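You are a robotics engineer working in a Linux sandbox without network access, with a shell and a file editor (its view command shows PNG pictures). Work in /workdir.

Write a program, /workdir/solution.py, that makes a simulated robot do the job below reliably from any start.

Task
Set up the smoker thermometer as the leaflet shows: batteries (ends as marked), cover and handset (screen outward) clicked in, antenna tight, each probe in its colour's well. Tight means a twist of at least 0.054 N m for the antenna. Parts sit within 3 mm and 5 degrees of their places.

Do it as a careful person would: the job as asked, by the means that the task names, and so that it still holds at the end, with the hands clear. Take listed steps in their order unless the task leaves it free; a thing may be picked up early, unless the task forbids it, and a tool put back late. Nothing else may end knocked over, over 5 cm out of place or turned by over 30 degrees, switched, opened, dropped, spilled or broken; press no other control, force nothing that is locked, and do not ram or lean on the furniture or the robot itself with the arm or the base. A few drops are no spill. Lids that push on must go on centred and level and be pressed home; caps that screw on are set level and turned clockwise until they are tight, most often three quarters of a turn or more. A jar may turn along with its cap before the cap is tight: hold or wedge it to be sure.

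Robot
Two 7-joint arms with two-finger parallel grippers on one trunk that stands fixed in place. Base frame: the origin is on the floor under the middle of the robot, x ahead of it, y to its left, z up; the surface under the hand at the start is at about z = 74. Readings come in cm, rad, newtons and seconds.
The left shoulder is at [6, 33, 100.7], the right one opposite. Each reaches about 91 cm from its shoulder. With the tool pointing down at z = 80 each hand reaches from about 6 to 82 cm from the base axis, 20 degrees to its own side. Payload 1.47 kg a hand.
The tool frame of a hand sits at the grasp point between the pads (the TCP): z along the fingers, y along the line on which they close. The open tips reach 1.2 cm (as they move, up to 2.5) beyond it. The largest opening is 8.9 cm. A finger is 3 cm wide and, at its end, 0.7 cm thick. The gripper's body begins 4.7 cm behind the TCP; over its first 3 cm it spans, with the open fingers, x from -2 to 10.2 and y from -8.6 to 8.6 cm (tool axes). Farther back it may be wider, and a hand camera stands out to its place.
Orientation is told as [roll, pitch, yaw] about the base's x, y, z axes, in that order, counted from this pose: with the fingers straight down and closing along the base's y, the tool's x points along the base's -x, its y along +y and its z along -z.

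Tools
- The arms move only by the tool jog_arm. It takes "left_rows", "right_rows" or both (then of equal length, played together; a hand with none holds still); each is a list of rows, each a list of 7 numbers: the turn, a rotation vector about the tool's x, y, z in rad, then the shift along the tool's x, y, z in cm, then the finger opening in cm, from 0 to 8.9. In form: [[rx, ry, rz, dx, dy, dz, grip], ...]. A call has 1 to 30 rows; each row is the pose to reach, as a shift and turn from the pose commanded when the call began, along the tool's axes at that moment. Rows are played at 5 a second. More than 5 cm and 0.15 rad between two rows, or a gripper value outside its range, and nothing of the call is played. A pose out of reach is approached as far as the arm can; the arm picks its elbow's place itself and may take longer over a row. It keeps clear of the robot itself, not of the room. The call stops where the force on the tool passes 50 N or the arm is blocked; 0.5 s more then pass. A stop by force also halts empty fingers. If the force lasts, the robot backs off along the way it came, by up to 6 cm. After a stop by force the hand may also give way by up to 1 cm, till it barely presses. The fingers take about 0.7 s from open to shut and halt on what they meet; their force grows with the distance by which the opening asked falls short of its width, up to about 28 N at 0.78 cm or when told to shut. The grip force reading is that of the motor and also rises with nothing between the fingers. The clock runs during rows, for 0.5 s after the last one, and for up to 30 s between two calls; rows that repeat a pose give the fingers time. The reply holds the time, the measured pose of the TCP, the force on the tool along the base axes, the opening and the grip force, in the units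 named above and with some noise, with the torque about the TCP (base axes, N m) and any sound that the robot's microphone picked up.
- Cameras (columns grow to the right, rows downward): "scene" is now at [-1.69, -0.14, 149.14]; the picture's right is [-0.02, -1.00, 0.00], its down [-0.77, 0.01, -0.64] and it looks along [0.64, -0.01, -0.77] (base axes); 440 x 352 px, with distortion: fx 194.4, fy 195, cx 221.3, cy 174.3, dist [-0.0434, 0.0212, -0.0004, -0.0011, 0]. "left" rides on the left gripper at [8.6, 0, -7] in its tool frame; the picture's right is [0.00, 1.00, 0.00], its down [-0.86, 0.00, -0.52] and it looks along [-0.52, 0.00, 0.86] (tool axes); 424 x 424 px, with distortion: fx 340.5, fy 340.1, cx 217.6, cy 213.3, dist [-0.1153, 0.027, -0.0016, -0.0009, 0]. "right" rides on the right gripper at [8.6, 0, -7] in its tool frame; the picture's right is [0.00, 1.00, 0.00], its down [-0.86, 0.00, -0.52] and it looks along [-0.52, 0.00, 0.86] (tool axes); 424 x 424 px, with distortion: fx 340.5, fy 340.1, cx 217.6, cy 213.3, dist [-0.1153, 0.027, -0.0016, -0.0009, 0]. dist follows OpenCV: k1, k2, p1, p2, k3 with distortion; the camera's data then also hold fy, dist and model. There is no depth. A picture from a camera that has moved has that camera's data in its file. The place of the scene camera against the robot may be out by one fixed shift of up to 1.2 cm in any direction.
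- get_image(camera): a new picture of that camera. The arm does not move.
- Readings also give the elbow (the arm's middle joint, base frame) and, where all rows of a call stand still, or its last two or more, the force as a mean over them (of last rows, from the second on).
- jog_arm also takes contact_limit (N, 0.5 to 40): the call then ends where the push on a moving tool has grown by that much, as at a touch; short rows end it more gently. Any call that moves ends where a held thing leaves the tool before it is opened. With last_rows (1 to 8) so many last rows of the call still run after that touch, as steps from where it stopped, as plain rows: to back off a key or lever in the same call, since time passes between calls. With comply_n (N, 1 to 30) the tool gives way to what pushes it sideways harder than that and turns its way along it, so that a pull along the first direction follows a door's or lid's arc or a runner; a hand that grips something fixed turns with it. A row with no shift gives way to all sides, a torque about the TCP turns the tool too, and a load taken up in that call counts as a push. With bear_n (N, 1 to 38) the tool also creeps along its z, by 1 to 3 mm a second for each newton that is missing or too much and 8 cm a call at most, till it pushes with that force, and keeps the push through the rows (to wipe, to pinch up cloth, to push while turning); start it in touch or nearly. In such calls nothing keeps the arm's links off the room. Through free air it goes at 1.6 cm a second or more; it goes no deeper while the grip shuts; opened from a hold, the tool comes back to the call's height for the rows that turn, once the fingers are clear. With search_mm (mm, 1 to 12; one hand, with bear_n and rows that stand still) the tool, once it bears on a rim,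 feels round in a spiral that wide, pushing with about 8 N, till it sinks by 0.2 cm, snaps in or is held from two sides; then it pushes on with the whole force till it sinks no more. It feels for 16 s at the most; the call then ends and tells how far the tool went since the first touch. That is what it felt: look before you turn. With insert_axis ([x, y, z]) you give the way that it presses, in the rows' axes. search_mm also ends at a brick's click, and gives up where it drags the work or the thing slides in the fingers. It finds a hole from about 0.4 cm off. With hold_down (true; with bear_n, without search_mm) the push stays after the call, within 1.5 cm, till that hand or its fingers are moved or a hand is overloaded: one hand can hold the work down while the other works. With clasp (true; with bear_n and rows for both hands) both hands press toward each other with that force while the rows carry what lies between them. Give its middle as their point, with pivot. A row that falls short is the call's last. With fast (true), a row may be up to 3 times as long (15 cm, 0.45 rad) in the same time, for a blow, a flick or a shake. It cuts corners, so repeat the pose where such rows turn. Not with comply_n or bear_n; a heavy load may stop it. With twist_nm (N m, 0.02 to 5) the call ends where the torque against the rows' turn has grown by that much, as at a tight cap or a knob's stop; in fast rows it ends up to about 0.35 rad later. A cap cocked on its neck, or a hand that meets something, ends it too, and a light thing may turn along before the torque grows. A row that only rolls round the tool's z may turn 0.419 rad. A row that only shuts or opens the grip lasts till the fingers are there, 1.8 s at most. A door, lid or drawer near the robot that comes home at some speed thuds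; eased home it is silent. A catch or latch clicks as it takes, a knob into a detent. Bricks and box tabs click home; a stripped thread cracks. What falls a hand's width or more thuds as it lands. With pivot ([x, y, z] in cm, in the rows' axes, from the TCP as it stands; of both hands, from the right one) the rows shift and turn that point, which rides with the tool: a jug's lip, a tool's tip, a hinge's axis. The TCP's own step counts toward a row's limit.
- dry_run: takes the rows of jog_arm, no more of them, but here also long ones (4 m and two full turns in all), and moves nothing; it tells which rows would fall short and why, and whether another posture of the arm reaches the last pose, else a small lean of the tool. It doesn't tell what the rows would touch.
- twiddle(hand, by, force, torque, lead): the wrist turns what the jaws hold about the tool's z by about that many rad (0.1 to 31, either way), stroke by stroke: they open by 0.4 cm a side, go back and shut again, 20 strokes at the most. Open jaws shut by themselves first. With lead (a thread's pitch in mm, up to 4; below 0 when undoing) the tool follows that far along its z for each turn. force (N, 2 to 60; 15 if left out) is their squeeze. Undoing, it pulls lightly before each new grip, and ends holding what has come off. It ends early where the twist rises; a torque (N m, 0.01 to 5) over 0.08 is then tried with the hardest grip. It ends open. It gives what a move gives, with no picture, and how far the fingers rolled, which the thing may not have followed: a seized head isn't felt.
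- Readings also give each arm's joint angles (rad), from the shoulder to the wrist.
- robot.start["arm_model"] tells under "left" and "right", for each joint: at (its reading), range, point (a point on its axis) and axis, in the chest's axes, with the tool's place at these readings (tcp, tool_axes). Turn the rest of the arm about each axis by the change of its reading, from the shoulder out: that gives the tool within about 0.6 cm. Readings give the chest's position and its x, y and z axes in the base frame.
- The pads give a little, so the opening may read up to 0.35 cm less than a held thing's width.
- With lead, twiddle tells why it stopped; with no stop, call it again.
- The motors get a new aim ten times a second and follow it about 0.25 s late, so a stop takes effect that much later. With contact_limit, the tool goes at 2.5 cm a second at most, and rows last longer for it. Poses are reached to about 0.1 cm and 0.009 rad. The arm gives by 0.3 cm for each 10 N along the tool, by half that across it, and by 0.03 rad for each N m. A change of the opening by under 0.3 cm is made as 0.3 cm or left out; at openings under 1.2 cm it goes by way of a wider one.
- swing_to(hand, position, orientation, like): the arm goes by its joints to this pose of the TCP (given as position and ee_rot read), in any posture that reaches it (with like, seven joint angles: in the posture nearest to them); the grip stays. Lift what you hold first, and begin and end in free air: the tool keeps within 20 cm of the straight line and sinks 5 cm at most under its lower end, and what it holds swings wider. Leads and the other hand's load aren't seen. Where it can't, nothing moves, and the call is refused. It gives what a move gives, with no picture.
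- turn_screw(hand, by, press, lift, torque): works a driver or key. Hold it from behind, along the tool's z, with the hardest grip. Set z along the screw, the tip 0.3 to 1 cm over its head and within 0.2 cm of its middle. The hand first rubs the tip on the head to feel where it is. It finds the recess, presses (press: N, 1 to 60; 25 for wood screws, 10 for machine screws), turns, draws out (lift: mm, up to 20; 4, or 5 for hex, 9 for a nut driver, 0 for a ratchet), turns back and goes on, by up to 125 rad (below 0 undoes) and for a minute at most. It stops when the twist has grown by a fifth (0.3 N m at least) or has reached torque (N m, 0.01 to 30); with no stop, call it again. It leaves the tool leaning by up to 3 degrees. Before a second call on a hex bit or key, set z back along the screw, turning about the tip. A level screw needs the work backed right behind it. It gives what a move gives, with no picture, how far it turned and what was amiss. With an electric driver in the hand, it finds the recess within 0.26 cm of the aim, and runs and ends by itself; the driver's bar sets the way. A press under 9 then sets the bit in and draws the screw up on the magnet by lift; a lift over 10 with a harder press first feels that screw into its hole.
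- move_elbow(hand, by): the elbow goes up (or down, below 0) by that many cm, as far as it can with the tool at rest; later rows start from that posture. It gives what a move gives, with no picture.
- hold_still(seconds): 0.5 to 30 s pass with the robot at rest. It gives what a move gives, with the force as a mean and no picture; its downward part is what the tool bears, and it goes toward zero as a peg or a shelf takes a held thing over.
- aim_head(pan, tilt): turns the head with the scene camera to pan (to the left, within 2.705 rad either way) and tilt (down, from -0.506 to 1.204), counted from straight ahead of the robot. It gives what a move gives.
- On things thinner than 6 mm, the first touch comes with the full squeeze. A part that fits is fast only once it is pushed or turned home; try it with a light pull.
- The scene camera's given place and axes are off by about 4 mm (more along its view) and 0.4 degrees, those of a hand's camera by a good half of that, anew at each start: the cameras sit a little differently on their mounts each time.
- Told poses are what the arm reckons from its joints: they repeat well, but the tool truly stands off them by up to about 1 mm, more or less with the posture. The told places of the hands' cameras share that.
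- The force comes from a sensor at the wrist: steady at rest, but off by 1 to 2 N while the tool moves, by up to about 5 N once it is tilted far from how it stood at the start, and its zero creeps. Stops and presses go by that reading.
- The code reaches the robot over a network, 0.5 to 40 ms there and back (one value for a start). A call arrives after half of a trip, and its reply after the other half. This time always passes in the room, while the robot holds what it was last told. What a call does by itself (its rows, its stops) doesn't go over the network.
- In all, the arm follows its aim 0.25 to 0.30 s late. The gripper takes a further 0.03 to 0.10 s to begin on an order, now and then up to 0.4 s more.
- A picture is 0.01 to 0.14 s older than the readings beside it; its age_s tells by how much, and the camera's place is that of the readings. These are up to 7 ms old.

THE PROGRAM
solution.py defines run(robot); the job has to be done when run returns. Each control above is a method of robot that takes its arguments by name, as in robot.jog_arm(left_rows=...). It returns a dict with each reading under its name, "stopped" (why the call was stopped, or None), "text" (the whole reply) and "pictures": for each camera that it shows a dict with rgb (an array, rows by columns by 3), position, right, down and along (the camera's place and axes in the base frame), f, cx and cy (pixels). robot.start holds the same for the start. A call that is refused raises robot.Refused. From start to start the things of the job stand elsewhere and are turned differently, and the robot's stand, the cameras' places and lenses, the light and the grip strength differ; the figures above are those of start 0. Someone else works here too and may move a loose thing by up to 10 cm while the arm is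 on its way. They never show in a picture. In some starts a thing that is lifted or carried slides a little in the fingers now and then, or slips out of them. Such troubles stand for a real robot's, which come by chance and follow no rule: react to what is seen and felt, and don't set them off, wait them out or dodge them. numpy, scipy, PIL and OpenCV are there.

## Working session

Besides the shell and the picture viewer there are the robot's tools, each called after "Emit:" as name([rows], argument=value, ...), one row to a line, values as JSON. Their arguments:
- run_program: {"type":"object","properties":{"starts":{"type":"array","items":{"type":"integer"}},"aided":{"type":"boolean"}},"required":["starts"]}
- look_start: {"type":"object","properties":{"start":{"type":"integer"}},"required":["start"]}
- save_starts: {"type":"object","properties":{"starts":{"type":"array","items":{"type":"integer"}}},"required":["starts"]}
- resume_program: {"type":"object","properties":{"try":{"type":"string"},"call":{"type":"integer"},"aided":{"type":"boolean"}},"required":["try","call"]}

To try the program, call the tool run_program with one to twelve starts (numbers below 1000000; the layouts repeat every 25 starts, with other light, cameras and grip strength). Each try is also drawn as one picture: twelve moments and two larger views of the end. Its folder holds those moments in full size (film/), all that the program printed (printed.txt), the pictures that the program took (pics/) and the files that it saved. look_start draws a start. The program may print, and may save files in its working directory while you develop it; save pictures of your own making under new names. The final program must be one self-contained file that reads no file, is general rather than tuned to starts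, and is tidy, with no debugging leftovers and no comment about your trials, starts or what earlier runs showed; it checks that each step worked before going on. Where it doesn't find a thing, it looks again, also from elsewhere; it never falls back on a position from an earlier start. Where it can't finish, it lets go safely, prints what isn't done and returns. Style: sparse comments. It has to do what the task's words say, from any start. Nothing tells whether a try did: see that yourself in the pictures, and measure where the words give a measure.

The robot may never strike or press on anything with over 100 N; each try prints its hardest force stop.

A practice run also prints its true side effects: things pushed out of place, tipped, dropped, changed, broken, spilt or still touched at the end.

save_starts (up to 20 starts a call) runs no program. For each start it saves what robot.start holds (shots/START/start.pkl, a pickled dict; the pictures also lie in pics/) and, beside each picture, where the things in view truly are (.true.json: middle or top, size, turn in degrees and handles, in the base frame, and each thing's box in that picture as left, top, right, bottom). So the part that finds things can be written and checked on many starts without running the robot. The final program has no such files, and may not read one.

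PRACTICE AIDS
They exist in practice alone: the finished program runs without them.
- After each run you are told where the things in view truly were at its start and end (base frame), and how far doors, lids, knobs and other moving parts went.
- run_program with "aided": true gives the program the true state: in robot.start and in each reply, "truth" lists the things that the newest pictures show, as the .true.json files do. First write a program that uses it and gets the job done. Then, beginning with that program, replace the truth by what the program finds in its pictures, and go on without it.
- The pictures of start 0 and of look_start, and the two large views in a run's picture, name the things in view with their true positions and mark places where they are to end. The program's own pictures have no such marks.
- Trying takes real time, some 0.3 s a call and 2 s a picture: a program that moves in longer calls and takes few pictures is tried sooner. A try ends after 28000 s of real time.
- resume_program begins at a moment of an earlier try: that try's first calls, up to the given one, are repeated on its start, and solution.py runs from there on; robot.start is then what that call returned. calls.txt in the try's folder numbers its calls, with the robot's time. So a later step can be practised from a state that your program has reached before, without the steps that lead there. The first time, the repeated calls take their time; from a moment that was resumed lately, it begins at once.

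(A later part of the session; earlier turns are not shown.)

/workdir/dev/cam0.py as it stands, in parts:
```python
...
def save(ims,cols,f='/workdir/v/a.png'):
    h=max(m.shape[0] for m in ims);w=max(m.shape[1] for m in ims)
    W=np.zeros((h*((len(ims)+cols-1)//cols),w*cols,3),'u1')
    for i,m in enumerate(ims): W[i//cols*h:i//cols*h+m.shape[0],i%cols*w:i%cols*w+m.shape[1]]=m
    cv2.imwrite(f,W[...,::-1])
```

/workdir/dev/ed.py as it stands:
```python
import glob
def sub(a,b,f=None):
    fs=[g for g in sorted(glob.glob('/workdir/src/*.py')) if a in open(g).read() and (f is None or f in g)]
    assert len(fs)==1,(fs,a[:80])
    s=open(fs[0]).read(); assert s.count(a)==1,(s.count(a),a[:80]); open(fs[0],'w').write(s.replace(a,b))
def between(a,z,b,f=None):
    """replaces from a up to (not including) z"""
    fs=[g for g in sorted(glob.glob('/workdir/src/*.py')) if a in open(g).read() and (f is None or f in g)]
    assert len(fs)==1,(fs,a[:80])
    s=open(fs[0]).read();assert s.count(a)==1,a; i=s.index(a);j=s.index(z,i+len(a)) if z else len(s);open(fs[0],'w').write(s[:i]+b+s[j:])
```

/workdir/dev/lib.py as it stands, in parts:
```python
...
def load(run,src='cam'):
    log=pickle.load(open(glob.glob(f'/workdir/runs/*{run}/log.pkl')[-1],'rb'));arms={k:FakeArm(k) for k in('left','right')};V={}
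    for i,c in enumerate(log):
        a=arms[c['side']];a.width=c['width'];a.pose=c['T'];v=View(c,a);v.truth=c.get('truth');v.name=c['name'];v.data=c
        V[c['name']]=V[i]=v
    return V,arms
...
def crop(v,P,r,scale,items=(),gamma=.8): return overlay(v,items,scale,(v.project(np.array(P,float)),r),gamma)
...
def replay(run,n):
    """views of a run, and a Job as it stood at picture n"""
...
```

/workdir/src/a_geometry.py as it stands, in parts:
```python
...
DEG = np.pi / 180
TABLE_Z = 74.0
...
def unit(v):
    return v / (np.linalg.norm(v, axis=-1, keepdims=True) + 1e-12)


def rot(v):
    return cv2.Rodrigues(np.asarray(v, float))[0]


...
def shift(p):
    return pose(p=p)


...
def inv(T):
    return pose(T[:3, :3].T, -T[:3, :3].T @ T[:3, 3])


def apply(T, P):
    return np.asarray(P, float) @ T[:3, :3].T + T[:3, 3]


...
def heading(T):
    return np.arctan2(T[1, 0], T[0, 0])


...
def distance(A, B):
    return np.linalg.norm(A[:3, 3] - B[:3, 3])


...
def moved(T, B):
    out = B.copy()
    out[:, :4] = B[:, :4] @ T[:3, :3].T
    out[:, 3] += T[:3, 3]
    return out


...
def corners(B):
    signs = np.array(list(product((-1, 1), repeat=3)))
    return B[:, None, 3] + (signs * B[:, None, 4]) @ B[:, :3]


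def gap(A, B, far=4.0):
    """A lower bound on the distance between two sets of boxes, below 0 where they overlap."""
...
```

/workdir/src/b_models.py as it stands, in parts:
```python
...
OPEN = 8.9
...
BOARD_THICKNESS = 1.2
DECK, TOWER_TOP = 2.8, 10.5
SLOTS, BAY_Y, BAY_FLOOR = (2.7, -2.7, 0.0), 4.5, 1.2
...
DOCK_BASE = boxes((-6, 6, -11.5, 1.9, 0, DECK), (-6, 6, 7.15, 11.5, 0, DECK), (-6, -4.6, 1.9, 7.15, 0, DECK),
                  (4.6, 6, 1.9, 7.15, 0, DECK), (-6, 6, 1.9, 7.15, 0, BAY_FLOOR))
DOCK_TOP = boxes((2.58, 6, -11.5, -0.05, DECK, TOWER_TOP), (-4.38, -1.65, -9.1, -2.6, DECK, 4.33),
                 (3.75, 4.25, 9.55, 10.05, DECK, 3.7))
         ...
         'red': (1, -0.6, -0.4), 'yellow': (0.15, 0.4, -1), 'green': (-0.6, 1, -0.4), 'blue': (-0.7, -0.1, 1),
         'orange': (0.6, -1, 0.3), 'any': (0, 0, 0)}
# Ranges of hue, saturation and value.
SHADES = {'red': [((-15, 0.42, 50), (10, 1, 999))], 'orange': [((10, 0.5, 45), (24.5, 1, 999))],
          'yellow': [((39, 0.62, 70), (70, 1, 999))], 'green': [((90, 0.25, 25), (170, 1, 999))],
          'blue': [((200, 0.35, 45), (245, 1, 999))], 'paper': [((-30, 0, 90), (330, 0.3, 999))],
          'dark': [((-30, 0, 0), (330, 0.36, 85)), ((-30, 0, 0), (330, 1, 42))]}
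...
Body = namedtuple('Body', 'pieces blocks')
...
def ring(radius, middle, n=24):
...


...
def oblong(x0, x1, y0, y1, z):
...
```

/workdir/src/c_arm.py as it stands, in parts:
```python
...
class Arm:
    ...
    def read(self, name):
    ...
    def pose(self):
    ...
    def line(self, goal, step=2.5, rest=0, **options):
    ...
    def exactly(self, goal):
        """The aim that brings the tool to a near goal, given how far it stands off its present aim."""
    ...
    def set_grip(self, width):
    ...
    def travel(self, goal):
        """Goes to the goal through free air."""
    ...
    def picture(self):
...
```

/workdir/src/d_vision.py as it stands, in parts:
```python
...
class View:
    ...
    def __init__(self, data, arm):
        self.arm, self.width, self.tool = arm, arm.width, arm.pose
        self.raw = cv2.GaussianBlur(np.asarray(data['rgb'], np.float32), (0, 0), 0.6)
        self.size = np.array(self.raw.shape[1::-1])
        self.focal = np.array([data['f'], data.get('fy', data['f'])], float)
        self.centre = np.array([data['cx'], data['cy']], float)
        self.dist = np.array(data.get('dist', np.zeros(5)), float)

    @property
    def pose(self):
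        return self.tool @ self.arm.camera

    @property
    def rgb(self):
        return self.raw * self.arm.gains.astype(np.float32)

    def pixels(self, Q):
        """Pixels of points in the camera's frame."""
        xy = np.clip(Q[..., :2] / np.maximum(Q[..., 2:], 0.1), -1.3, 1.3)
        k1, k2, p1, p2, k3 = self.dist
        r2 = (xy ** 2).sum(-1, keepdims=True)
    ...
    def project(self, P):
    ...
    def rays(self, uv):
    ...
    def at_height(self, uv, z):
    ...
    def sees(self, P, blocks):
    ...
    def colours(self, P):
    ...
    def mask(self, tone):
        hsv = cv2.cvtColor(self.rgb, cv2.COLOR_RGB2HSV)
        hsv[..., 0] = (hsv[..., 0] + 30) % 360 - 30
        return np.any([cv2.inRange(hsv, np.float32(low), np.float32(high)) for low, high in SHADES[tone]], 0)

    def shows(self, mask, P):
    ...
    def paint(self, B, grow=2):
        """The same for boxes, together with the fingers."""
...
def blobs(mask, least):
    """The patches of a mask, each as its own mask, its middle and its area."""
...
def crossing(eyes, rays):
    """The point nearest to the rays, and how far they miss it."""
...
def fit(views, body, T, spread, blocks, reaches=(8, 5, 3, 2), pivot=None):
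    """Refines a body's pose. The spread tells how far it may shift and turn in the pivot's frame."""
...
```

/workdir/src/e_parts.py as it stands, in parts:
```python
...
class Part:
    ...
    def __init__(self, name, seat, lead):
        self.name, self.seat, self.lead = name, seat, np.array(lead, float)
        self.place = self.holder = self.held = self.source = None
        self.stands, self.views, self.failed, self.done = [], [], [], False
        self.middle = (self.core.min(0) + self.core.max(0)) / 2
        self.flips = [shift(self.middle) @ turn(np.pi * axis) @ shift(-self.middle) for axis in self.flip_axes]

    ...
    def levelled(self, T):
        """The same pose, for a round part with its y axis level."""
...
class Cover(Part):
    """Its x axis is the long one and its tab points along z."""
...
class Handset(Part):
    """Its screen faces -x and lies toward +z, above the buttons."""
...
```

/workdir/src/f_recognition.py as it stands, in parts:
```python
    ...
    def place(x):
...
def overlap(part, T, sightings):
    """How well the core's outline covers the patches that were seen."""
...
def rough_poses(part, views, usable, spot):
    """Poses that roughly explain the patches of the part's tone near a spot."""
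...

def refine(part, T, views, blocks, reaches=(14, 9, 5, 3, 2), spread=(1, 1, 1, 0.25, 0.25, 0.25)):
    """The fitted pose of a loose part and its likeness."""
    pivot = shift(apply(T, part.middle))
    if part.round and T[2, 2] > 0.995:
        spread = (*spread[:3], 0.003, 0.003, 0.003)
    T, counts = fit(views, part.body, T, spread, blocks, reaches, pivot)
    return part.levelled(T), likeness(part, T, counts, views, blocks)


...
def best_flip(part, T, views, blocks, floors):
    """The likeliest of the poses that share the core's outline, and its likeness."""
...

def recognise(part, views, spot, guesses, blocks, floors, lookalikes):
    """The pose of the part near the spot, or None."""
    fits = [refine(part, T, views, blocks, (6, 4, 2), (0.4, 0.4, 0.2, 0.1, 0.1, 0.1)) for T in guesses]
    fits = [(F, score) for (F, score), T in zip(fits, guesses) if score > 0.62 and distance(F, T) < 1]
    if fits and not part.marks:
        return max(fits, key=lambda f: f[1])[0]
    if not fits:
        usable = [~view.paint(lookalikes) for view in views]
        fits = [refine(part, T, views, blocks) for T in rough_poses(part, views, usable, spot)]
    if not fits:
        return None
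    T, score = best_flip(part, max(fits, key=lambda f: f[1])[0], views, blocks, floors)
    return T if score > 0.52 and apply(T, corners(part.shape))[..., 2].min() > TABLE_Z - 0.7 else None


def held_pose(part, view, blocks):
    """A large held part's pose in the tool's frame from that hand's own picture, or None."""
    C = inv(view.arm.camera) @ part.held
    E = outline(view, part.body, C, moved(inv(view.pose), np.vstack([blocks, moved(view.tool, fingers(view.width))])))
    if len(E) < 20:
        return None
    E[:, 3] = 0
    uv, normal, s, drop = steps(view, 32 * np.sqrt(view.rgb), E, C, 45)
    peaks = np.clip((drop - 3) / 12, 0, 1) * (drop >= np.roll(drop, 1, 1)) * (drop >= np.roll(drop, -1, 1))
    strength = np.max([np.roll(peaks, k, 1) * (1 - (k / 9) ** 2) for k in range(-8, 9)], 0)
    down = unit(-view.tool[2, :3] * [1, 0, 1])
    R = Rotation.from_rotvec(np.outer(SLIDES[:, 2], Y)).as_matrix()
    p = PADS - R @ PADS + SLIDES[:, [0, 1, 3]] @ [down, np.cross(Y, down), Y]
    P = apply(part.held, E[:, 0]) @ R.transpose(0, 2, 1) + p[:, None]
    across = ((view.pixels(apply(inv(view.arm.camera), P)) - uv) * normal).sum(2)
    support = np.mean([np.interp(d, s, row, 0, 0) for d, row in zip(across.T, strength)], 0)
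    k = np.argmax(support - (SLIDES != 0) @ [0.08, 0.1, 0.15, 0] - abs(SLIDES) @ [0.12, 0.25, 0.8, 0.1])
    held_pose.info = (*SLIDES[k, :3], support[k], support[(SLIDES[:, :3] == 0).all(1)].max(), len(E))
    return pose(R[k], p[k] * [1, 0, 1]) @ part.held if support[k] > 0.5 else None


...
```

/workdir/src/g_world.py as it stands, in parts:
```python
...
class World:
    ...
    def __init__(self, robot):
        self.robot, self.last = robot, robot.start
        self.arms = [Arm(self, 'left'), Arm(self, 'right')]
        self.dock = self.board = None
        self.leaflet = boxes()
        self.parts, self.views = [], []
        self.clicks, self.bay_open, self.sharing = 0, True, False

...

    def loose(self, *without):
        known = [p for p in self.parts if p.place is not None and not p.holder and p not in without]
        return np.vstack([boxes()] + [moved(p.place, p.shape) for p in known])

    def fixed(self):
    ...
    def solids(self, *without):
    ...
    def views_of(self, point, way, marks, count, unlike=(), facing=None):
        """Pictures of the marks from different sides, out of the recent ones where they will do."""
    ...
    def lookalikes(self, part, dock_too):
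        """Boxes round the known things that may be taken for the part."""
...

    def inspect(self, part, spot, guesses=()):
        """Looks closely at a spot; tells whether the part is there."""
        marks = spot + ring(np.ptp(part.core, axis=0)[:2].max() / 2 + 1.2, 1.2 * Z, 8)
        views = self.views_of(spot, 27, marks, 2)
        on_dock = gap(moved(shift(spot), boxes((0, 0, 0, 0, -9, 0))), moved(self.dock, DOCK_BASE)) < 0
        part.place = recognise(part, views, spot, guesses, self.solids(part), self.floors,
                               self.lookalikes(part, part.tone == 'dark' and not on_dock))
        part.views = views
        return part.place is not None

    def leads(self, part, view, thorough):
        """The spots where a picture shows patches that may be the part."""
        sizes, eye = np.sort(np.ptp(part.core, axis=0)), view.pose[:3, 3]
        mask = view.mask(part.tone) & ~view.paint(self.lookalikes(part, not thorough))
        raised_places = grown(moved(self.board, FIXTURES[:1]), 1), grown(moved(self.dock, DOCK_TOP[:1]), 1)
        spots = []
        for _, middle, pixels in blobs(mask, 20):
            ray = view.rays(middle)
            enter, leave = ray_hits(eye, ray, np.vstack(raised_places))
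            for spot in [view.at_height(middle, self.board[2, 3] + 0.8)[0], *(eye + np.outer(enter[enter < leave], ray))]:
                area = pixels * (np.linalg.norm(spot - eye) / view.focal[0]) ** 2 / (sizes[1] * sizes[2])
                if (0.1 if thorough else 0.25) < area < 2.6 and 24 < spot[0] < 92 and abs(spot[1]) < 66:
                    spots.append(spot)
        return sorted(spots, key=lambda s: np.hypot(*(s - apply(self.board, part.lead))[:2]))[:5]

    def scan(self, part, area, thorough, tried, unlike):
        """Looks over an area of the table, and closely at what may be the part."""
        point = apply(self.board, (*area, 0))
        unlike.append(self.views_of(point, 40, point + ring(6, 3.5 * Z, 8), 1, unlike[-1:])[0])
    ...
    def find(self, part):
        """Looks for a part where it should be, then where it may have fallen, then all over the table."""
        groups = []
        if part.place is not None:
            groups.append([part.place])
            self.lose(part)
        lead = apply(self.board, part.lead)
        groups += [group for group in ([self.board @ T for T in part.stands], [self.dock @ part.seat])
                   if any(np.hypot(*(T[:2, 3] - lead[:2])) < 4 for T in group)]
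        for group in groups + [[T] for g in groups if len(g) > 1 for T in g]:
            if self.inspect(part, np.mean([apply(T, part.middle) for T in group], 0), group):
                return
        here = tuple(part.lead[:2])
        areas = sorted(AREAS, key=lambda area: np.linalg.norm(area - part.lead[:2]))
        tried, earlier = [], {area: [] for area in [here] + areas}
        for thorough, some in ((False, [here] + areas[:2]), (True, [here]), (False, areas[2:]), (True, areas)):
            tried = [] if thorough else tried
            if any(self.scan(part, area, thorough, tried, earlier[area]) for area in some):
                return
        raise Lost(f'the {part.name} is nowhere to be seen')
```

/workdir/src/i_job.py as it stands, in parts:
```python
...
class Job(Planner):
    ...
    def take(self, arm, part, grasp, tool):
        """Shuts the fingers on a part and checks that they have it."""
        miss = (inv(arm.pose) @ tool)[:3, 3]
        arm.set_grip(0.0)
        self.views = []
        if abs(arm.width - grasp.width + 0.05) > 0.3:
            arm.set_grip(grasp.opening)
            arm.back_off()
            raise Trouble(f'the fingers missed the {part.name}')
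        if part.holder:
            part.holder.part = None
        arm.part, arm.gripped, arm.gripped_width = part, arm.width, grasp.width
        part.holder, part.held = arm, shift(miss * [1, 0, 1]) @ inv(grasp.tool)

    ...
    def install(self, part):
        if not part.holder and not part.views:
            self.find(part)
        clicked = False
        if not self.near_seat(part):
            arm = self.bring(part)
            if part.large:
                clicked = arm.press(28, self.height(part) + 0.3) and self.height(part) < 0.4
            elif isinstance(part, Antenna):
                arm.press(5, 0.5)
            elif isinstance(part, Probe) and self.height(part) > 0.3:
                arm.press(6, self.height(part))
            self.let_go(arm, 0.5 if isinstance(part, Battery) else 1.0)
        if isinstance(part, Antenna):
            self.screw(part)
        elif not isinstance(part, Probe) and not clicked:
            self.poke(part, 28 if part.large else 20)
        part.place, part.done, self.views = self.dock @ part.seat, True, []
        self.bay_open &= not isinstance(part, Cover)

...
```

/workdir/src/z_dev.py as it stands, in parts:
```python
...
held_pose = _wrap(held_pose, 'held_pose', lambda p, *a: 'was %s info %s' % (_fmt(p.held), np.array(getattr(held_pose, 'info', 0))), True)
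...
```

View /workdir/v/a.png

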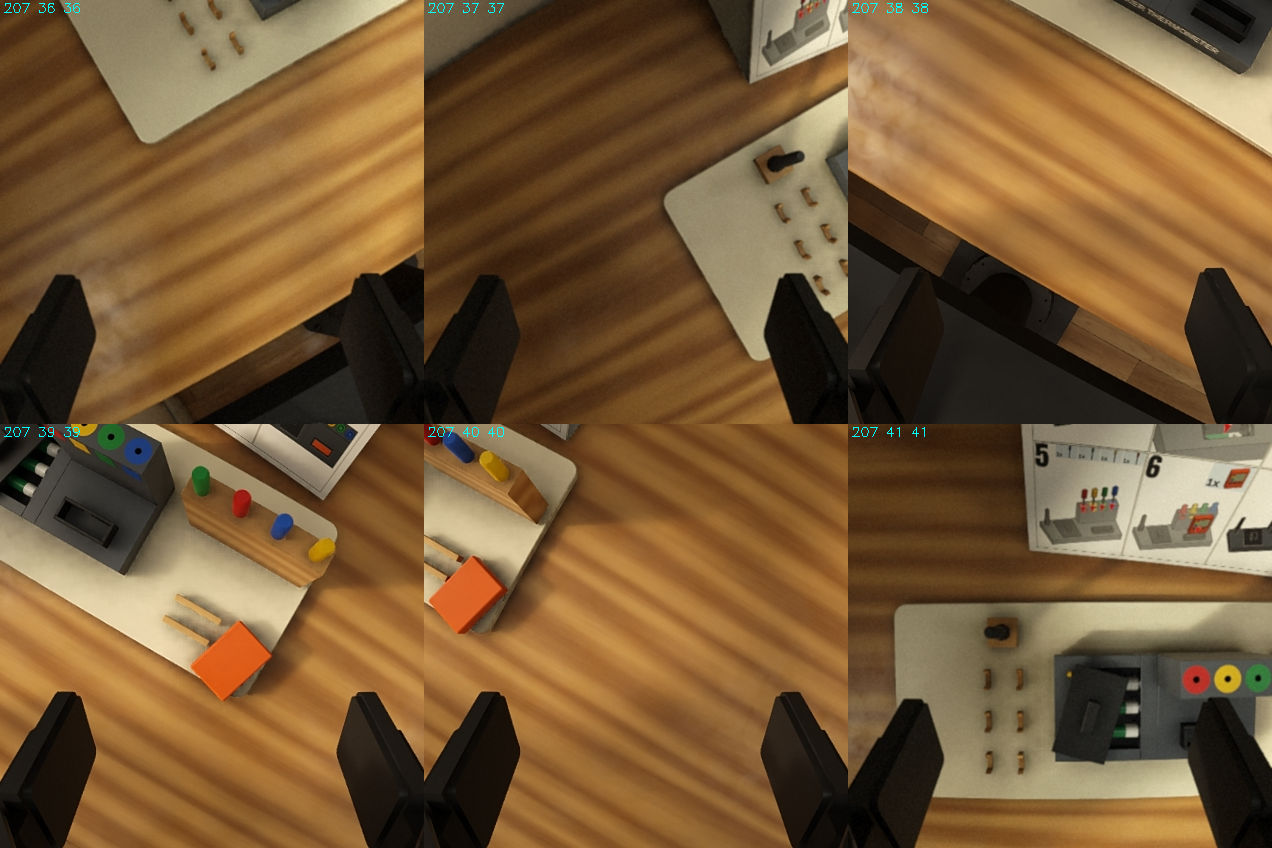

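```bash
cd /workdir/dev && cat > t16.py <<'E'
from lib import *
for f in sorted(glob.glob('/workdir/runs/036*/log.pkl')):
    run=f.split('/')[-2];L=pickle.load(open(f,'rb'));V,J=replay(run,len(L)-1)
    out=[]
    for v in V:
        ps=dict((n,(p,h)) for n,p,h,s in v.data['parts'])
        if 'cover' not in ps or ps['cover'][0] is None: continue
        D=v.data['dock'];C=ps['cover'][0]
        if distance(C,D@shift([0,BAY_Y,2.9]))>.3 or any(h is not None for p,h in ps.values()): continue
        bl=np.vstack([moved(D,DOCK_TOP),moved(C,Cover.shape[1:2])]+[moved(p,Handset.shape) for n,(p,h) in ps.items() if n=='handset'])
        P=apply(C,[(x,y,.12) for x in np.linspace(-4,4,9) for y in(-2.2,-1.5,1.5,2.2)]);Q=apply(D,list(product(np.linspace(-1,2,4),np.r_[-11:1,8:11],[DECK])))
        a,b=v.sees(P,bl),v.sees(Q,bl)
        if a.sum()>20 and b.sum()>20 and np.linalg.norm(v.pose[:3,3]-C[:3,3])<45:
            c,d=v.colours(P)[a],v.colours(Q)[b];out.append('%s c%s(%.0f) d%s(%.0f)'%(v.arm.side[0],np.median(c,0).round().astype(int),np.percentile(c.mean(1),95),np.median(d,0).round().astype(int),np.percentile(d.mean(1),5)))
    print(run[-3:],' | '.join(out[:3]))
E
python t16.py
```

```text
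200 l c[54 52 50](67) d[80 80 79](67) | l c[39 38 36](58) d[70 70 70](54) | l c[33 31 29](43) d[76 75 74](59)
201 l c[58 55 51](63) d[90 88 85](73) | l c[59 56 51](65) d[91 88 86](39) | l c[49 47 45](58) d[59 58 58](37)
202 r c[26 25 23](29) d[57 55 54](16) | l c[49 47 46](53) d[68 67 68](53) | l c[28 26 25](33) d[59 59 60](43)
204 l c[42 39 36](53) d[73 73 74](59) | l c[34 32 31](47) d[57 57 57](49) | l c[36 34 31](38) d[70 70 71](15)
206 l c[39 37 36](41) d[66 66 67](12) | l c[45 42 41](53) d[63 62 62](37) | l c[23 22 20](25) d[54 55 55](22)
207 
209 l c[56 54 53](76) d[75 75 77](62) | l c[44 43 40](78) d[72 72 72](61) | l c[32 29 28](46) d[91 90 90](67)
211 Traceback (most recent call last):
  File "/workdir/dev/t16.py", line 10, in <module>
    bl=np.vstack([moved(D,DOCK_TOP),moved(C,Cover.shape[1:2])]+[moved(p,Handset.shape) for n,(p,h) in ps.items() if n=='handset'])
                                                                ~~~~~^^^^^^^^^^^^^^^^^
  File "/workdir/src/a_geometry.py", line 119, in moved
    out[:, :4] = B[:, :4] @ T[:3, :3].T
                            ~^^^^^^^^
TypeError: 'NoneType' object is not subscriptable
```

```bash
cd /workdir && PYTHONPATH=dev python - <<'E'
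from ed import *
between('''def rough_poses(''', '''def refine(''', '''def rough_poses(part, views, masks, usable, spot):
    """Poses that roughly explain the patches that the masks have near a spot."""
    size, options = np.ptp(part.core, axis=0).max(), []
    for view, mask, region in zip(views, masks, usable):
        eye = view.pose[:3, 3]
        found = [(view, blob, region, view.rays(middle)[0]) for blob, middle, _ in blobs(mask & region, 40)[:12]]
        options.append([f for f in found if np.linalg.norm(np.cross(f[3], spot - eye)) < 4 + size / 2])
    pairs = []
    for seen in product(*options):
        point, miss = crossing([f[0].pose[:3, 3] for f in seen], [f[3] for f in seen])
        if miss < 0.4 + size / 6 and point[2] > TABLE_Z - 1.5:
            pairs.append((np.linalg.norm(point - spot), point, [f[:3] for f in seen]))
    poses = []
    for (_, point, sightings), rest in product(sorted(pairs, key=lambda p: p[0])[:2], part.rests):
        under = -((corners(part.shape) - part.middle) @ rest[2]).min()
        points = [point] + [np.mean([view.at_height(view.project(point), floor + under)[0] for view in views], 0)
                            for floor in (TABLE_Z, TABLE_Z + BOARD_THICKNESS)]
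        yaws = [0] if part.round and rest[2, 2] > 0.99 else range(0, 180, 12)
        tries = [pose(rot(yaw * DEG * Z) @ rest, p) @ shift(-part.middle) for yaw in yaws for p in points]
        poses.append(max(((overlap(part, T, sightings), T) for T in tries), key=lambda p: p[0]))
    return [T for score, T in sorted(poses, key=lambda p: -p[0])[:4] if score > 0.3]


''')
E
cd dev; cat > t17.py <<'E'
from lib import *
V,J=replay('036_start207',60)
c=np.array([63.7,7.1,79.1])
ok=[i for i,v in enumerate(V) if i>30 and v.sees(c+ring(5,0*Z,8),J.fixed()).mean()>.8]
print([(i,round(np.linalg.norm(V[i].pose[:3,3]-c))) for i in ok])
ims=[]
for i in ok[:40]:
    v=V[i]
    if np.linalg.norm(v.pose[:3,3]-c)>36: continue
    ims.append(crop(v,c,130,1.2,gamma=.55))
save(ims[:8],4)
E
rm -f ../v/a.png; python t17.py
```

```text
[(32, 26), (33, 32), (41, 37), (42, 26), (43, 33), (44, 28), (46, 31), (48, 24), (49, 31), (53, 36), (54, 40), (58, 46), (60, 37), (69, 30), (71, 25), (72, 32), (73, 24), (74, 26), (76, 33), (77, 35), (78, 38), (79, 29), (81, 24), (82, 24), (85, 25), (87, 24), (88, 23), (89, 26), (90, 22), (91, 28), (93, 59)]
```

View /workdir/v/a.png

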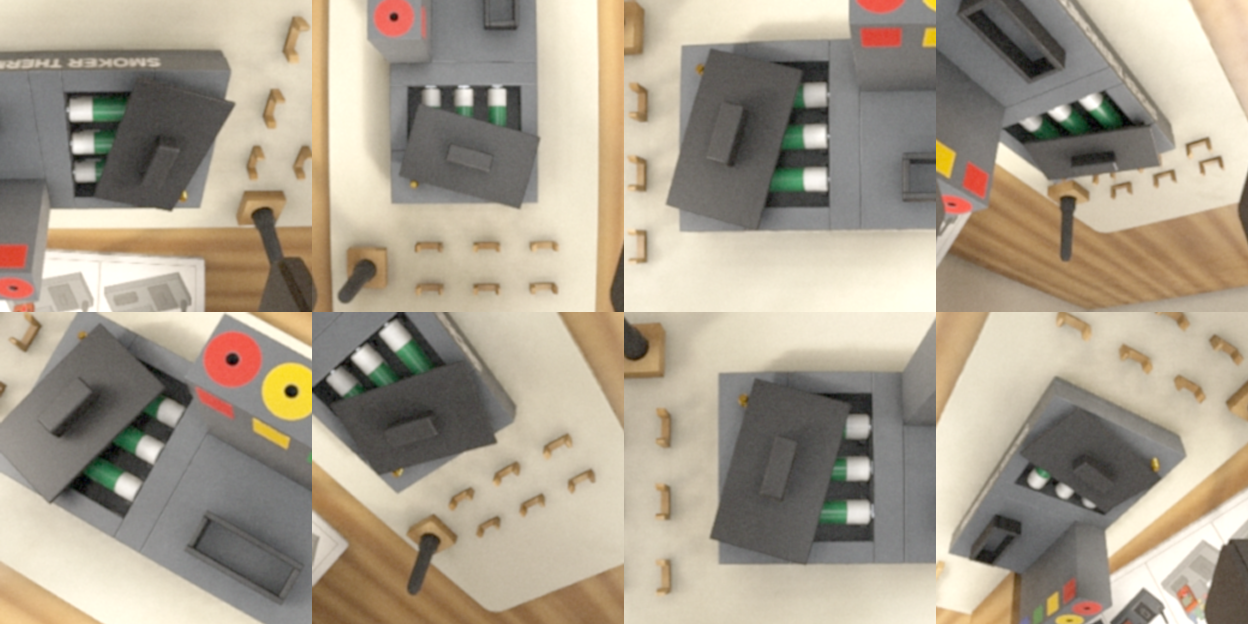

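```bash
cd /workdir && PYTHONPATH=dev python - <<'E'
from ed import *
sub('''def refine(part, T''', '''def outlined_poses(part, views, dock):
    """Poses on the deck at which the pictures have the outline of a dark part."""
    rest, cell = pose(part.rests[0]) @ shift(-part.middle), 0.2
    height = DECK - apply(rest, corners(part.shape))[..., 2].min()
    grid = np.moveaxis(np.mgrid[-16:16:cell, -20:20:cell, height:height + 1], 0, -1)[:, :, 0]
    slopes = []
    for view in views:
        shade = cv2.GaussianBlur(np.log(view.colours(apply(dock, grid)).mean(2) + 8), (0, 0), 0.9)
        slope = np.stack(np.gradient(shade), 2)
        slopes.append(slope / (np.linalg.norm(slope, axis=2, keepdims=True) + 0.025))
    slope = cv2.GaussianBlur(np.mean(slopes, 0), (0, 0), 1.2)
    a, b = np.ptp(apply(rest, part.core), axis=0)[:2] / 2
    rim = np.array([(s * a, u * b, s, 0) for s in (1, -1) for u in np.linspace(-0.9, 0.9, int(5 * b))]
                   + [(u * a, s * b, 0, s) for s in (1, -1) for u in np.linspace(-0.9, 0.9, int(5 * a))])
    yaws, scores = np.arange(0, 180, 5) * DEG, []
    for yaw in yaws:
        turned = rim.reshape(-1, 2, 2) @ rot(yaw * Z)[:2, :2].T
        scores.append(sum(np.roll(slope @ normal, -np.round(p / cell).astype(int), (0, 1)) for p, normal in turned))
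    scores, poses = np.array(scores), []
    for _ in range(8):
        k, i, j = np.unravel_index(scores.argmax(), scores.shape)
        poses.append(dock @ pose(rot(yaws[k] * Z), grid[i, j]) @ rest)
        scores[np.cos(2 * (yaws - yaws[k])) > 0.8, max(i - 6, 0):i + 7, max(j - 6, 0):j + 7] = 0
    return poses


def refine(part, T''')
E
cd dev; cat > t17.py <<'E'
from lib import *
import itertools
V,J=replay('036_start207',60)
c=np.array([63.7,7.1,79.1]);part=J.parts[3];part.place=None
ok=[i for i,v in enumerate(V) if i>30 and v.sees(c+ring(5,0*Z,8),J.fixed()).mean()>.8 and np.linalg.norm(v.pose[:3,3]-c)<34]
rng=np.random.default_rng(0)
pairs=[p for p in itertools.combinations(ok,2) if unit(V[p[0]].pose[:3,3]-c)@unit(V[p[1]].pose[:3,3]-c)<.85]
blocks=J.solids(part)
for a,b in [pairs[k] for k in rng.permutation(len(pairs))[:14]]:
    vs=[V[a],V[b]];t=time.time();out=[]
    for T in outlined_poses(part,vs,J.dock):
        F,s=refine(part,T,vs,blocks,(10,6,4,2))
        out.append('%s%.2f'%('*' if np.linalg.norm(apply(F,.3*Z)-c)<.4 else '',s))
    print(a,b,' '.join(out),'%.1fs'%(time.time()-t))
E
python t17.py
```

```text
44 90 0.47 0.25 0.16 0.34 0.16 0.49 0.27 0.17 0.6s
49 89 0.28 0.19 0.26 0.40 0.21 0.19 0.17 0.19 0.5s
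43 71 0.29 0.26 0.35 0.40 0.20 0.25 0.23 0.25 0.6s
44 49 0.28 0.26 0.38 0.24 0.22 0.26 0.26 0.52 0.5s
48 69 0.57 0.20 0.27 0.00 0.28 0.20 0.23 0.44 0.5s
71 72 0.48 0.38 0.42 0.39 0.25 0.31 0.29 0.47 0.5s
32 91 0.31 0.30 0.45 0.48 0.34 0.13 0.21 0.20 0.5s
43 79 0.31 0.42 0.21 0.21 0.29 0.33 0.26 0.24 0.5s
72 90 0.38 0.42 0.40 0.29 0.35 0.37 0.26 0.50 0.5s
82 88 0.40 0.39 0.21 0.22 0.47 0.16 0.18 0.28 0.5s
32 69 0.89 0.17 0.34 0.28 0.30 0.31 0.39 0.23 0.5s
72 82 0.23 0.30 0.40 0.27 0.39 0.38 0.19 0.17 0.5s
88 90 0.25 0.47 0.22 0.36 0.38 0.24 0.29 0.19 0.5s
69 87 0.27 0.21 0.22 0.38 0.19 0.27 0.31 0.40 0.5s
```

```bash
cd /workdir/dev; cat >> t17.py <<'E'
vs=[V[32],V[69]]
for T in outlined_poses(part,vs,J.dock):
    F,s=refine(part,T,vs,blocks,(10,6,4,2));print(T[:3,3],heading(T)/DEG,F[:3,3],F[:3,2],heading(F)/DEG,s)
E
sed -i 's/\[:14\]\]/[:0]]/' t17.py; python t17.py
```

```text
[60.827 -7.345 78.798] 90.49678676711699 [61.213 -7.162 77.951] [-0.098 -0.012  0.995] 90.75739646762452 0.8888888888888888
[63.025 -7.126 78.807] 160.49700190777088 [63.453 -7.466 78.262] [0.103 0.078 0.992] 159.01042596694043 0.16666666666666666
[59.615 -5.956 78.791] 95.4967555030096 [59.495 -6.166 79.036] [-0.046 -0.039  0.998] 91.45127051730283 0.337227969718494
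[60.229 -7.55  78.796] 70.49695865173256 [60.223 -7.382 78.348] [0.049 0.103 0.993] 74.47928322868339 0.28490674300271956
[61.008 -5.143 78.795] 90.49678676711699 [61.163 -5.139 77.934] [-0.077 -0.008  0.997] 90.39401034160888 0.3
[59.427 -7.357 78.793] 90.49678676711699 [59.438 -7.218 79.638] [-0.328 -0.172  0.929] 94.90185371278208 0.30591494419488563
[64.42  -6.514 78.812] 90.49678676711699 [63.17  -6.768 79.779] [ 0.002 -0.29   0.957] 90.63997395805619 0.3870967741935484
[60.211 -5.55  78.793] 115.49670500172347 [60.291 -5.671 78.518] [0.186 0.055 0.981] 108.34582698579065 0.23225806653499603
```

```bash
cd /workdir/dev; cat > t18.py <<'E'
from lib import *
V,J=replay('036_start207',60)
print(J.dock[:3,3],[t for t in V[42].truth if 'cover' in t['name']])
cell=.2;grid = np.moveaxis(np.mgrid[-16:16:cell, -20:20:cell, 3.6:4.6], 0, -1)[:, :, 0]
ims=[cv2.resize(np.clip(V[i].colours(apply(J.dock,grid))*1.5,0,255).astype('u1'),None,fx=1.5,fy=1.5) for i in(32,69,44,90)]
save(ims,4)
E
rm -f ../v/a.png; python t18.py
```

```text
[64.183 -0.522 75.201] [{'name': 'battery cover', 'centre': [63.7, 7.1, 79.1], 'size': [6.0, 10.0, 2.2], 'yaw': 74.0, 'tilt': 0, 'foot_top_z': [78.0, 80.2]}]
```

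View /workdir/v/a.png

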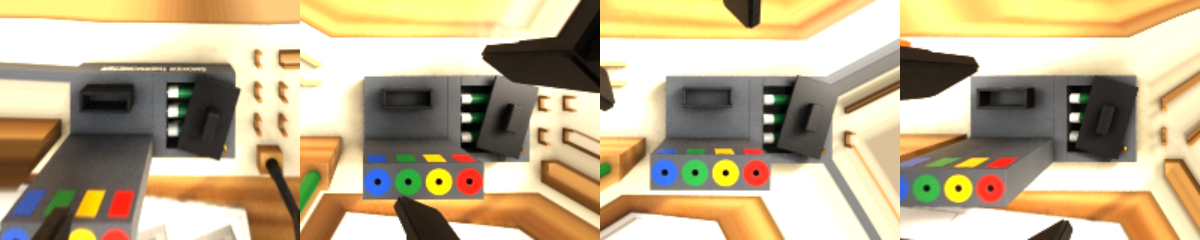

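```bash
cd /workdir/dev; cat > t18.py <<'E'
from lib import *
import inspect
V,J=replay('036_start207',60)
src=open('../src/f_recognition.py').read();i=src.index('def outlined_poses');src=src[i:src.index('def refine')].replace("    scores, poses = np.array(scores), []","    return np.array(scores)/len(rim),slope\n    poses=[]")
exec(src)
S,slope=outlined_poses(J.parts[3],[V[69],V[44]],J.dock)
print(S.max(),S[:,70:85,130:146].max(),np.unravel_index(S[:,70:85,130:146].argmax(),(36,15,16)))
ims=[cv2.resize(np.clip(x,0,255).astype('u1'),None,fx=2,fy=2) for x in(np.dstack([S.max(0)*400]*3),np.dstack([128+127*slope,128+0*slope[...,0]]))]
save(ims,4)
E
rm -f ../v/a.png; python t18.py
```

```text
0.5361623781219891 0.4227415487461258 (np.int64(0), np.int64(12), np.int64(0))
```

View /workdir/v/a.png

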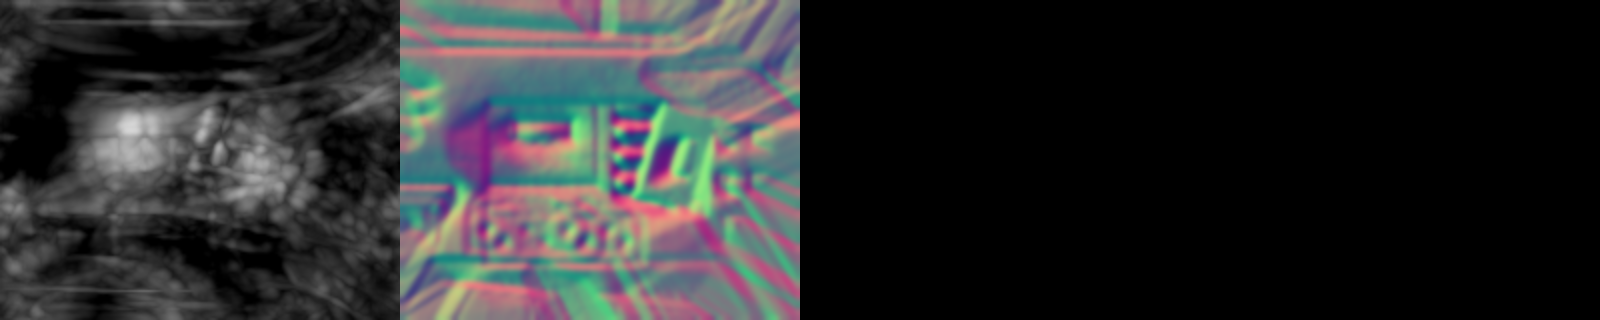

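```bash
cd /workdir && PYTHONPATH=dev python - <<'E'
from ed import *
between('''    slopes = []
    for view in views:''', '''    a, b = np.ptp''', '''    slopes = []
    for view in views:
        shade = np.log(view.colours(apply(dock, grid)).mean(2) + 8)
        slope = np.stack(np.gradient(cv2.GaussianBlur(shade, (0, 0), 0.6) - cv2.GaussianBlur(shade, (0, 0), 2)), 2)
        slopes.append(slope / (np.linalg.norm(slope, axis=2, keepdims=True) + 0.03))
''')
sub('''    rim = np.array([(s * a, u * b, s, 0) for s in (1, -1) for u in np.linspace(-0.9, 0.9, int(5 * b))]
                   + [(u * a, s * b, 0, s) for s in (1, -1) for u in np.linspace(-0.9, 0.9, int(5 * a))])
''', '''    sides = [[(s * a, u * b) for s in (1, -1) for u in np.linspace(-0.9, 0.9, int(5 * b))],
             [(u * a, s * b) for s in (1, -1) for u in np.linspace(-0.9, 0.9, int(5 * a))]]
''')
sub('''        turned = rim.reshape(-1, 2, 2) @ rot(yaw * Z)[:2, :2].T
        scores.append(sum(np.roll(slope @ normal, -np.round(p / cell).astype(int), (0, 1)) for p, normal in turned))
''', '''        R = rot(yaw * Z)[:2, :2]
        along = cv2.GaussianBlur(np.diff((np.array(slopes) @ R) ** 2).mean(0)[..., 0], (0, 0), 0.8)
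        scores.append(sum(sign * np.roll(along, -np.round(R @ p / cell).astype(int), (0, 1))
                          for sign, side in zip((-1, 1), sides) for p in side))
''')
E
cd dev; cat > t17.py <<'E'
from lib import *
import itertools,copy
V,J=replay('036_start207',60)
c=np.array([63.7,7.1,79.1]);part=J.parts[3];part.place=None
ok=[i for i,v in enumerate(V) if i>30 and v.sees(c+ring(5,0*Z,8),J.fixed()).mean()>.8 and np.linalg.norm(v.pose[:3,3]-c)<34]
rng=np.random.default_rng(0)
pairs=[p for p in itertools.combinations(ok,2) if unit(V[p[0]].pose[:3,3]-c)@unit(V[p[1]].pose[:3,3]-c)<.85]
blocks=J.solids(part)
p2=copy.copy(part);p2.body=Body([p._replace(tone='any') for p in part.body.pieces],part.body.blocks)
ground=np.vstack([J.floors,moved(J.dock,np.vstack([DOCK_BASE,DOCK_TOP[:2]]))])
for a,b in [pairs[k] for k in rng.permutation(len(pairs))[:14]]:
    vs=[V[a],V[b]];t=time.time();out=[]
    for T in outlined_poses(part,vs,J.dock):
        F,s=refine(p2,T,vs,blocks,(8,5,3,2));s2=refine(part,F,vs,blocks,(3,2))[1]
        if gap(moved(F,part.shape[:1]),ground)>-.3: out.append('%s%.2f/%.2f'%('*' if np.linalg.norm(apply(F,.3*Z)-c)<.4 else '',s,s2))
    print(a,b,' '.join(out),'%.1fs'%(time.time()-t))
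E
python t17.py
```

```text
44 90 *0.72/0.61 0.40/0.42 0.00/0.00 0.06/0.04 0.51/0.37 0.00/0.00 0.7s
49 89 *0.79/0.54 0.00/0.00 0.46/0.37 0.57/0.36 0.01/0.00 0.6s
43 71 *0.85/0.58 0.49/0.34 0.58/0.37 0.00/0.00 0.00/0.00 0.7s
44 49 *0.81/0.51 0.64/0.35 0.57/0.30 0.43/0.44 0.00/0.00 0.00/0.00 0.6s
48 69 *0.89/0.53 0.00/0.00 0.00/0.00 0.00/0.00 0.09/0.04 0.00/0.00 0.6s
71 72 *0.90/0.62 0.66/0.39 0.00/0.00 0.35/0.21 0.6s
32 91 *0.65/0.43 0.55/0.47 0.03/0.01 0.45/0.31 0.73/0.43 0.38/0.34 0.7s
43 79 *0.74/0.52 0.44/0.25 0.50/0.40 0.64/0.30 0.6s
72 90 *0.87/0.73 0.64/0.21 0.56/0.41 0.66/0.44 0.6s
82 88 *0.70/0.44 0.46/0.36 0.05/0.02 0.40/0.29 0.09/0.06 0.53/0.28 0.7s
32 69 *0.78/0.36 0.04/0.05 0.62/0.34 0.44/0.39 0.11/0.01 0.00/0.00 0.6s
72 82 *0.82/0.53 0.62/0.37 0.00/0.00 0.7s
88 90 *0.63/0.55 0.00/0.00 0.43/0.27 0.39/0.31 0.6s
69 87 *0.87/0.50 0.00/0.00 0.00/0.00 0.00/0.00 0.03/0.02 0.04/0.02 0.00/0.00 0.6s
```

```bash
cd /workdir/dev; cat > t18.py <<'E'
from lib import *
import itertools
src=open('../src/f_recognition.py').read();i=src.index('def outlined_poses');src=src[i:src.index('def refine')].replace("poses.append(dock @ pose(rot(yaws[k] * Z), grid[i, j]) @ rest)","poses.append((dock @ pose(rot(yaws[k] * Z), grid[i, j]) @ rest,scores.max()/sum(map(len,sides))))")
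exec(src)
rng=np.random.default_rng(0)
for run,lo,hi in(('036_start207',31,99),('036_start207',0,30),('036_start200',0,30),('036_start209',0,34),('036_start202',0,30),('036_start200',34,50)):
  V,J=replay(run,lo+15);c=apply(J.dock,(0,5,3))
  ground=np.vstack([J.floors,moved(J.dock,np.vstack([DOCK_BASE,DOCK_TOP[:2]]))])
  ok=[i for i,v in enumerate(V) if lo<=i<hi and v.sees(c+ring(5,0*Z,8),J.fixed()).mean()>.8 and np.linalg.norm(v.pose[:3,3]-c)<34]
  pairs=[p for p in itertools.combinations(ok,2) if unit(V[p[0]].pose[:3,3]-c)@unit(V[p[1]].pose[:3,3]-c)<.85]
  for part in J.parts[3:5]:
    out=[]
    for a,b in [pairs[k] for k in rng.permutation(len(pairs))[:8]]:
        r=[(T,s) for T,s in outlined_poses(part,[V[a],V[b]],J.dock) if gap(moved(T,part.shape[:1]),ground)>-.3]
        out.append('%.2f(%.0f,%.0f)'%(r[0][1],*apply(inv(J.dock)@r[0][0],part.middle)[:2]) if r else '-')
    print(run[-3:],lo,part.name[:3],' '.join(out))
E
python t18.py
```

```text
207 31 cov 0.38(-0,8) 0.29(-1,8) 0.32(-0,8) 0.31(-0,8) 0.39(-0,8) 0.35(-0,8) 0.35(-0,8) 0.34(0,7)
207 31 ant 0.32(13,-15) 0.34(-12,16) 0.31(-3,-16) 0.29(-6,-7) 0.26(5,5) 0.33(8,17) 0.28(-6,2) 0.31(-5,-7)
207 0 cov 0.35(-0,4) 0.31(-0,4) 0.37(0,4) 0.40(0,4) 0.36(-0,4) 0.41(-0,4) 0.37(-0,5) 0.37(-0,5)
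207 0 ant 0.37(8,17) 0.33(9,-16) 0.40(-5,-6) 0.37(-5,-7) 0.45(-5,-6) 0.36(-5,4) 0.35(8,17) 0.37(9,-11)
200 0 cov 0.39(0,5) 0.39(-0,5) 0.41(0,5) 0.40(-0,5)
200 0 ant 0.33(5,4) 0.31(-5,6) 0.36(5,5) 0.30(5,5)
209 0 cov 0.38(-0,5) 0.37(-0,5) 0.41(-0,5) 0.33(-0,4) 0.30(-0,4) 0.26(-0,4) 0.41(-0,5) 0.38(-0,5)
209 0 ant 0.38(8,17) 0.36(5,5) 0.38(10,-11) 0.34(-5,-6) 0.31(-5,5) 0.32(5,6) 0.31(8,17) 0.37(-5,-6)
202 0 cov 0.38(0,5) 0.42(-0,4) 0.43(-0,4) 0.44(-0,4) 0.37(0,5) 0.36(-0,5) 0.44(-0,4) 0.37(0,5)
202 0 ant 0.29(5,5) 0.32(-6,-6) 0.35(-0,6) 0.31(-4,-8) 0.32(5,4) 0.35(-5,4) 0.36(0,6) 0.33(-4,-8)
200 34 cov 0.34(0,4) 0.32(0,4)
200 34 ant 0.32(12,2) 0.33(12,-11)
```

```bash
cd /workdir && PYTHONPATH=dev python - <<'E'
from ed import *
between('''def outlined_poses(''', '''def refine(''', '')
sub('''def rough_poses(part, views, masks, usable, spot):
    """Poses that roughly explain the patches that the masks have near a spot."""
    size, options = np.ptp(part.core, axis=0).max(), []
    for view, mask, region in zip(views, masks, usable):
        eye = view.pose[:3, 3]
        found = [(view, blob, region, view.rays(middle)[0]) for blob, middle, _ in blobs(mask & region, 40)[:12]]
        options.append([f for f in found if np.linalg.norm(np.cross(f[3], spot - eye)) < 4 + size / 2])
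''', '''def rough_poses(part, views, usable, spot, radius):
    """Poses that roughly explain the patches of the part's tone near a spot."""
    size, options = np.ptp(part.core, axis=0).max(), []
    for view, mask in zip(views, usable):
        eye = view.pose[:3, 3]
        found = [(view, blob, mask, view.rays(middle)[0])
                 for blob, middle, _ in blobs(view.mask(part.tone) & mask, 40)[:12]]
        options.append([f for f in found if np.linalg.norm(np.cross(f[3], spot - eye)) < radius + size / 2])
''')
sub('''                            for floor in (TABLE_Z, TABLE_Z + BOARD_THICKNESS)]''',
    '''                            for floor in TABLE_Z + np.cumsum([0, BOARD_THICKNESS, DECK])]''')
between('''def recognise(''', '''def held_pose(''', '''def recognise(part, views, spot, radius, guesses, blocks, ground, lookalikes):
    """The pose of the part near the spot, or None."""
    def possible(T):
        return gap(moved(T, part.shape[:1]), ground) > -0.5

    fits = [refine(part, T, views, blocks, (6, 4, 2), (0.4, 0.4, 0.2, 0.1, 0.1, 0.1)) for T in guesses]
    fits = [(F, score) for (F, score), T in zip(fits, guesses) if score > 0.62 and distance(F, T) < 1 and possible(F)]
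    if fits and not part.marks:
        return max(fits, key=lambda f: f[1])[0]
    if not fits:
        usable = [~view.paint(lookalikes) for view in views]
        fits = [refine(part, T, views, blocks) for T in rough_poses(part, views, usable, spot, radius)]
    if not fits:
        return None
    T, score = best_flip(part, max(fits, key=lambda f: f[1] + possible(f[0]))[0], views, blocks, ground)
    return T if score > 0.52 and possible(T) else None


''')
sub('''    T, counts = fit(views, part.body, T, spread, blocks, reaches, pivot)
    return part.levelled(T)''', '''    pieces = [p._replace(tone='faint') if part.faint and p.tone == 'dark' else p for p in part.body.pieces]
    T, counts = fit(views, Body(pieces, part.body.blocks), T, spread, blocks, reaches, pivot)
    return part.levelled(T)''')
sub(''''orange': (0.6, -1, 0.3), 'any': (0, 0, 0)}''', ''''orange': (0.6, -1, 0.3), 'any': (0, 0, 0), 'faint': (0, 0, 0)}''')
sub('''        self.stands, self.views, self.failed, self.done = [], [], [], False''',
    '''        self.stands, self.views, self.failed = [], [], []
        self.done = self.faint = False''')
sub('''        self.dist = np.array(data.get('dist', np.zeros(5)), float)
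''', '''        self.dist = np.array(data.get('dist', np.zeros(5)), float)
        self.region = True
''')
sub('''        return np.any([cv2.inRange(hsv, np.float32(low), np.float32(high)) for low, high in SHADES[tone]], 0)
''', '''        ranges = [cv2.inRange(hsv, np.float32(low), np.float32(high)) for low, high in SHADES[tone]]
        return np.any(ranges, 0) & self.region

    def keep_to_changes(self, before, height):
        """Limits the masks to what differs from an earlier picture from the same place."""
        pixels = np.indices(self.size).T
        then = before.colours(self.at_height(pixels, height).reshape(*pixels.shape[:2], 3))
        now, then = (np.log(cv2.GaussianBlur(image.mean(2), (0, 0), 1) + 6) for image in (self.rgb, then))
        now, near = now - np.median(now - then), np.ones((3, 3), np.uint8)
        changed = np.maximum(cv2.erode(then, near) - now, now - cv2.dilate(then, near)) > 0.11
        self.region = cv2.morphologyEx(changed.view(np.uint8), cv2.MORPH_CLOSE, np.ones((7, 7), np.uint8)) > 0
''')
sub('''        self.parts, self.views = [], []
''', '''        self.parts, self.views, self.bare_views = [], [], []
''')
sub('''    def loose(self, *without):''', '''    @property
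    def ground(self):
        return np.vstack([self.floors, moved(self.dock, np.vstack([DOCK_BASE, DOCK_TOP[:1]]))])

    def loose(self, *without):''')
between('''    def inspect(self''', '''    def leads(self''', '''    def inspect(self, part, spot, guesses=()):
        """Looks closely at a spot; tells whether the part is there."""
        marks = spot + ring(np.ptp(part.core, axis=0)[:2].max() / 2 + 1.2, 1.2 * Z, 8)
        part.views, part.faint = self.views_of(spot, 27, marks, 2), False
        part.place = recognise(part, part.views, spot, 4, guesses, self.solids(part), self.ground,
                               self.lookalikes(part, part.tone == 'dark'))
        return part.place is not None

    def note_dock(self):
        """Keeps pictures of the dock, against which a dark part will show if it falls there."""
        marks = apply(self.dock, oblong(-5, 2, -10, 10, DECK + 0.2))
        self.bare_views = self.views_of(apply(self.dock, (0, 2, DECK)), 31, marks, 2)

    def inspect_dock(self, part):
        """Looks for a dark part on the dark dock; tells whether it is there."""
        if part.tone != 'dark' or not self.bare_views:
            return False
        part.views, part.faint, deck = [], True, apply(self.dock, DECK * Z)
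        for before in self.bare_views:
            before.arm.travel(before.tool)
            before.arm.set_grip(OPEN)
            before.arm.line(before.arm.exactly(before.tool), rest=1)
            part.views.append(before.arm.picture())
            part.views[-1].keep_to_changes(before, deck[2])
        part.place = recognise(part, part.views, deck, 12, [], self.solids(part), self.ground, self.leaflet)
        return part.place is not None

''')
sub('''        mask = view.mask(part.tone) & ~view.paint(self.lookalikes(part, not thorough))''',
    '''        mask = view.mask(part.tone) & ~view.paint(self.lookalikes(part, part.tone == 'dark' or not thorough))''')
sub('''        here = tuple(part.lead[:2])
''', '''        if self.inspect_dock(part):
            return
        here = tuple(part.lead[:2])
''')
sub('''        part.holder, part.held = arm, shift(miss * [1, 0, 1]) @ inv(grasp.tool)''',
    '''        part.holder, part.held, part.faint = arm, shift(miss * [1, 0, 1]) @ inv(grasp.tool), False''')
sub('''        if not part.holder and not part.views:
            self.find(part)
        clicked = False
''', '''        if not part.holder and not part.views:
            self.find(part)
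        if part.tone == 'dark' and not self.bare_views:
            self.note_dock()
        clicked = False
''')
sub('''        part.place, part.done, self.views = self.dock @ part.seat, True, []
''', '''        part.place, part.done, self.views, self.bare_views = self.dock @ part.seat, True, [], []
''')
E
grep -n "def mask" -A8 src/d_vision.py | head -12
```

```text
60:    def mask(self, tone):
61-        hsv = cv2.cvtColor(self.rgb, cv2.COLOR_RGB2HSV)
62-        hsv[..., 0] = (hsv[..., 0] + 30) % 360 - 30
63-        ranges = [cv2.inRange(hsv, np.float32(low), np.float32(high)) for low, high in SHADES[tone]]
64-        return np.any(ranges, 0) & self.region
65-
66-    def keep_to_changes(self, before, height):
67-        """Limits the masks to what differs from an earlier picture from the same place."""
68-        pixels = np.indices(self.size).T
```

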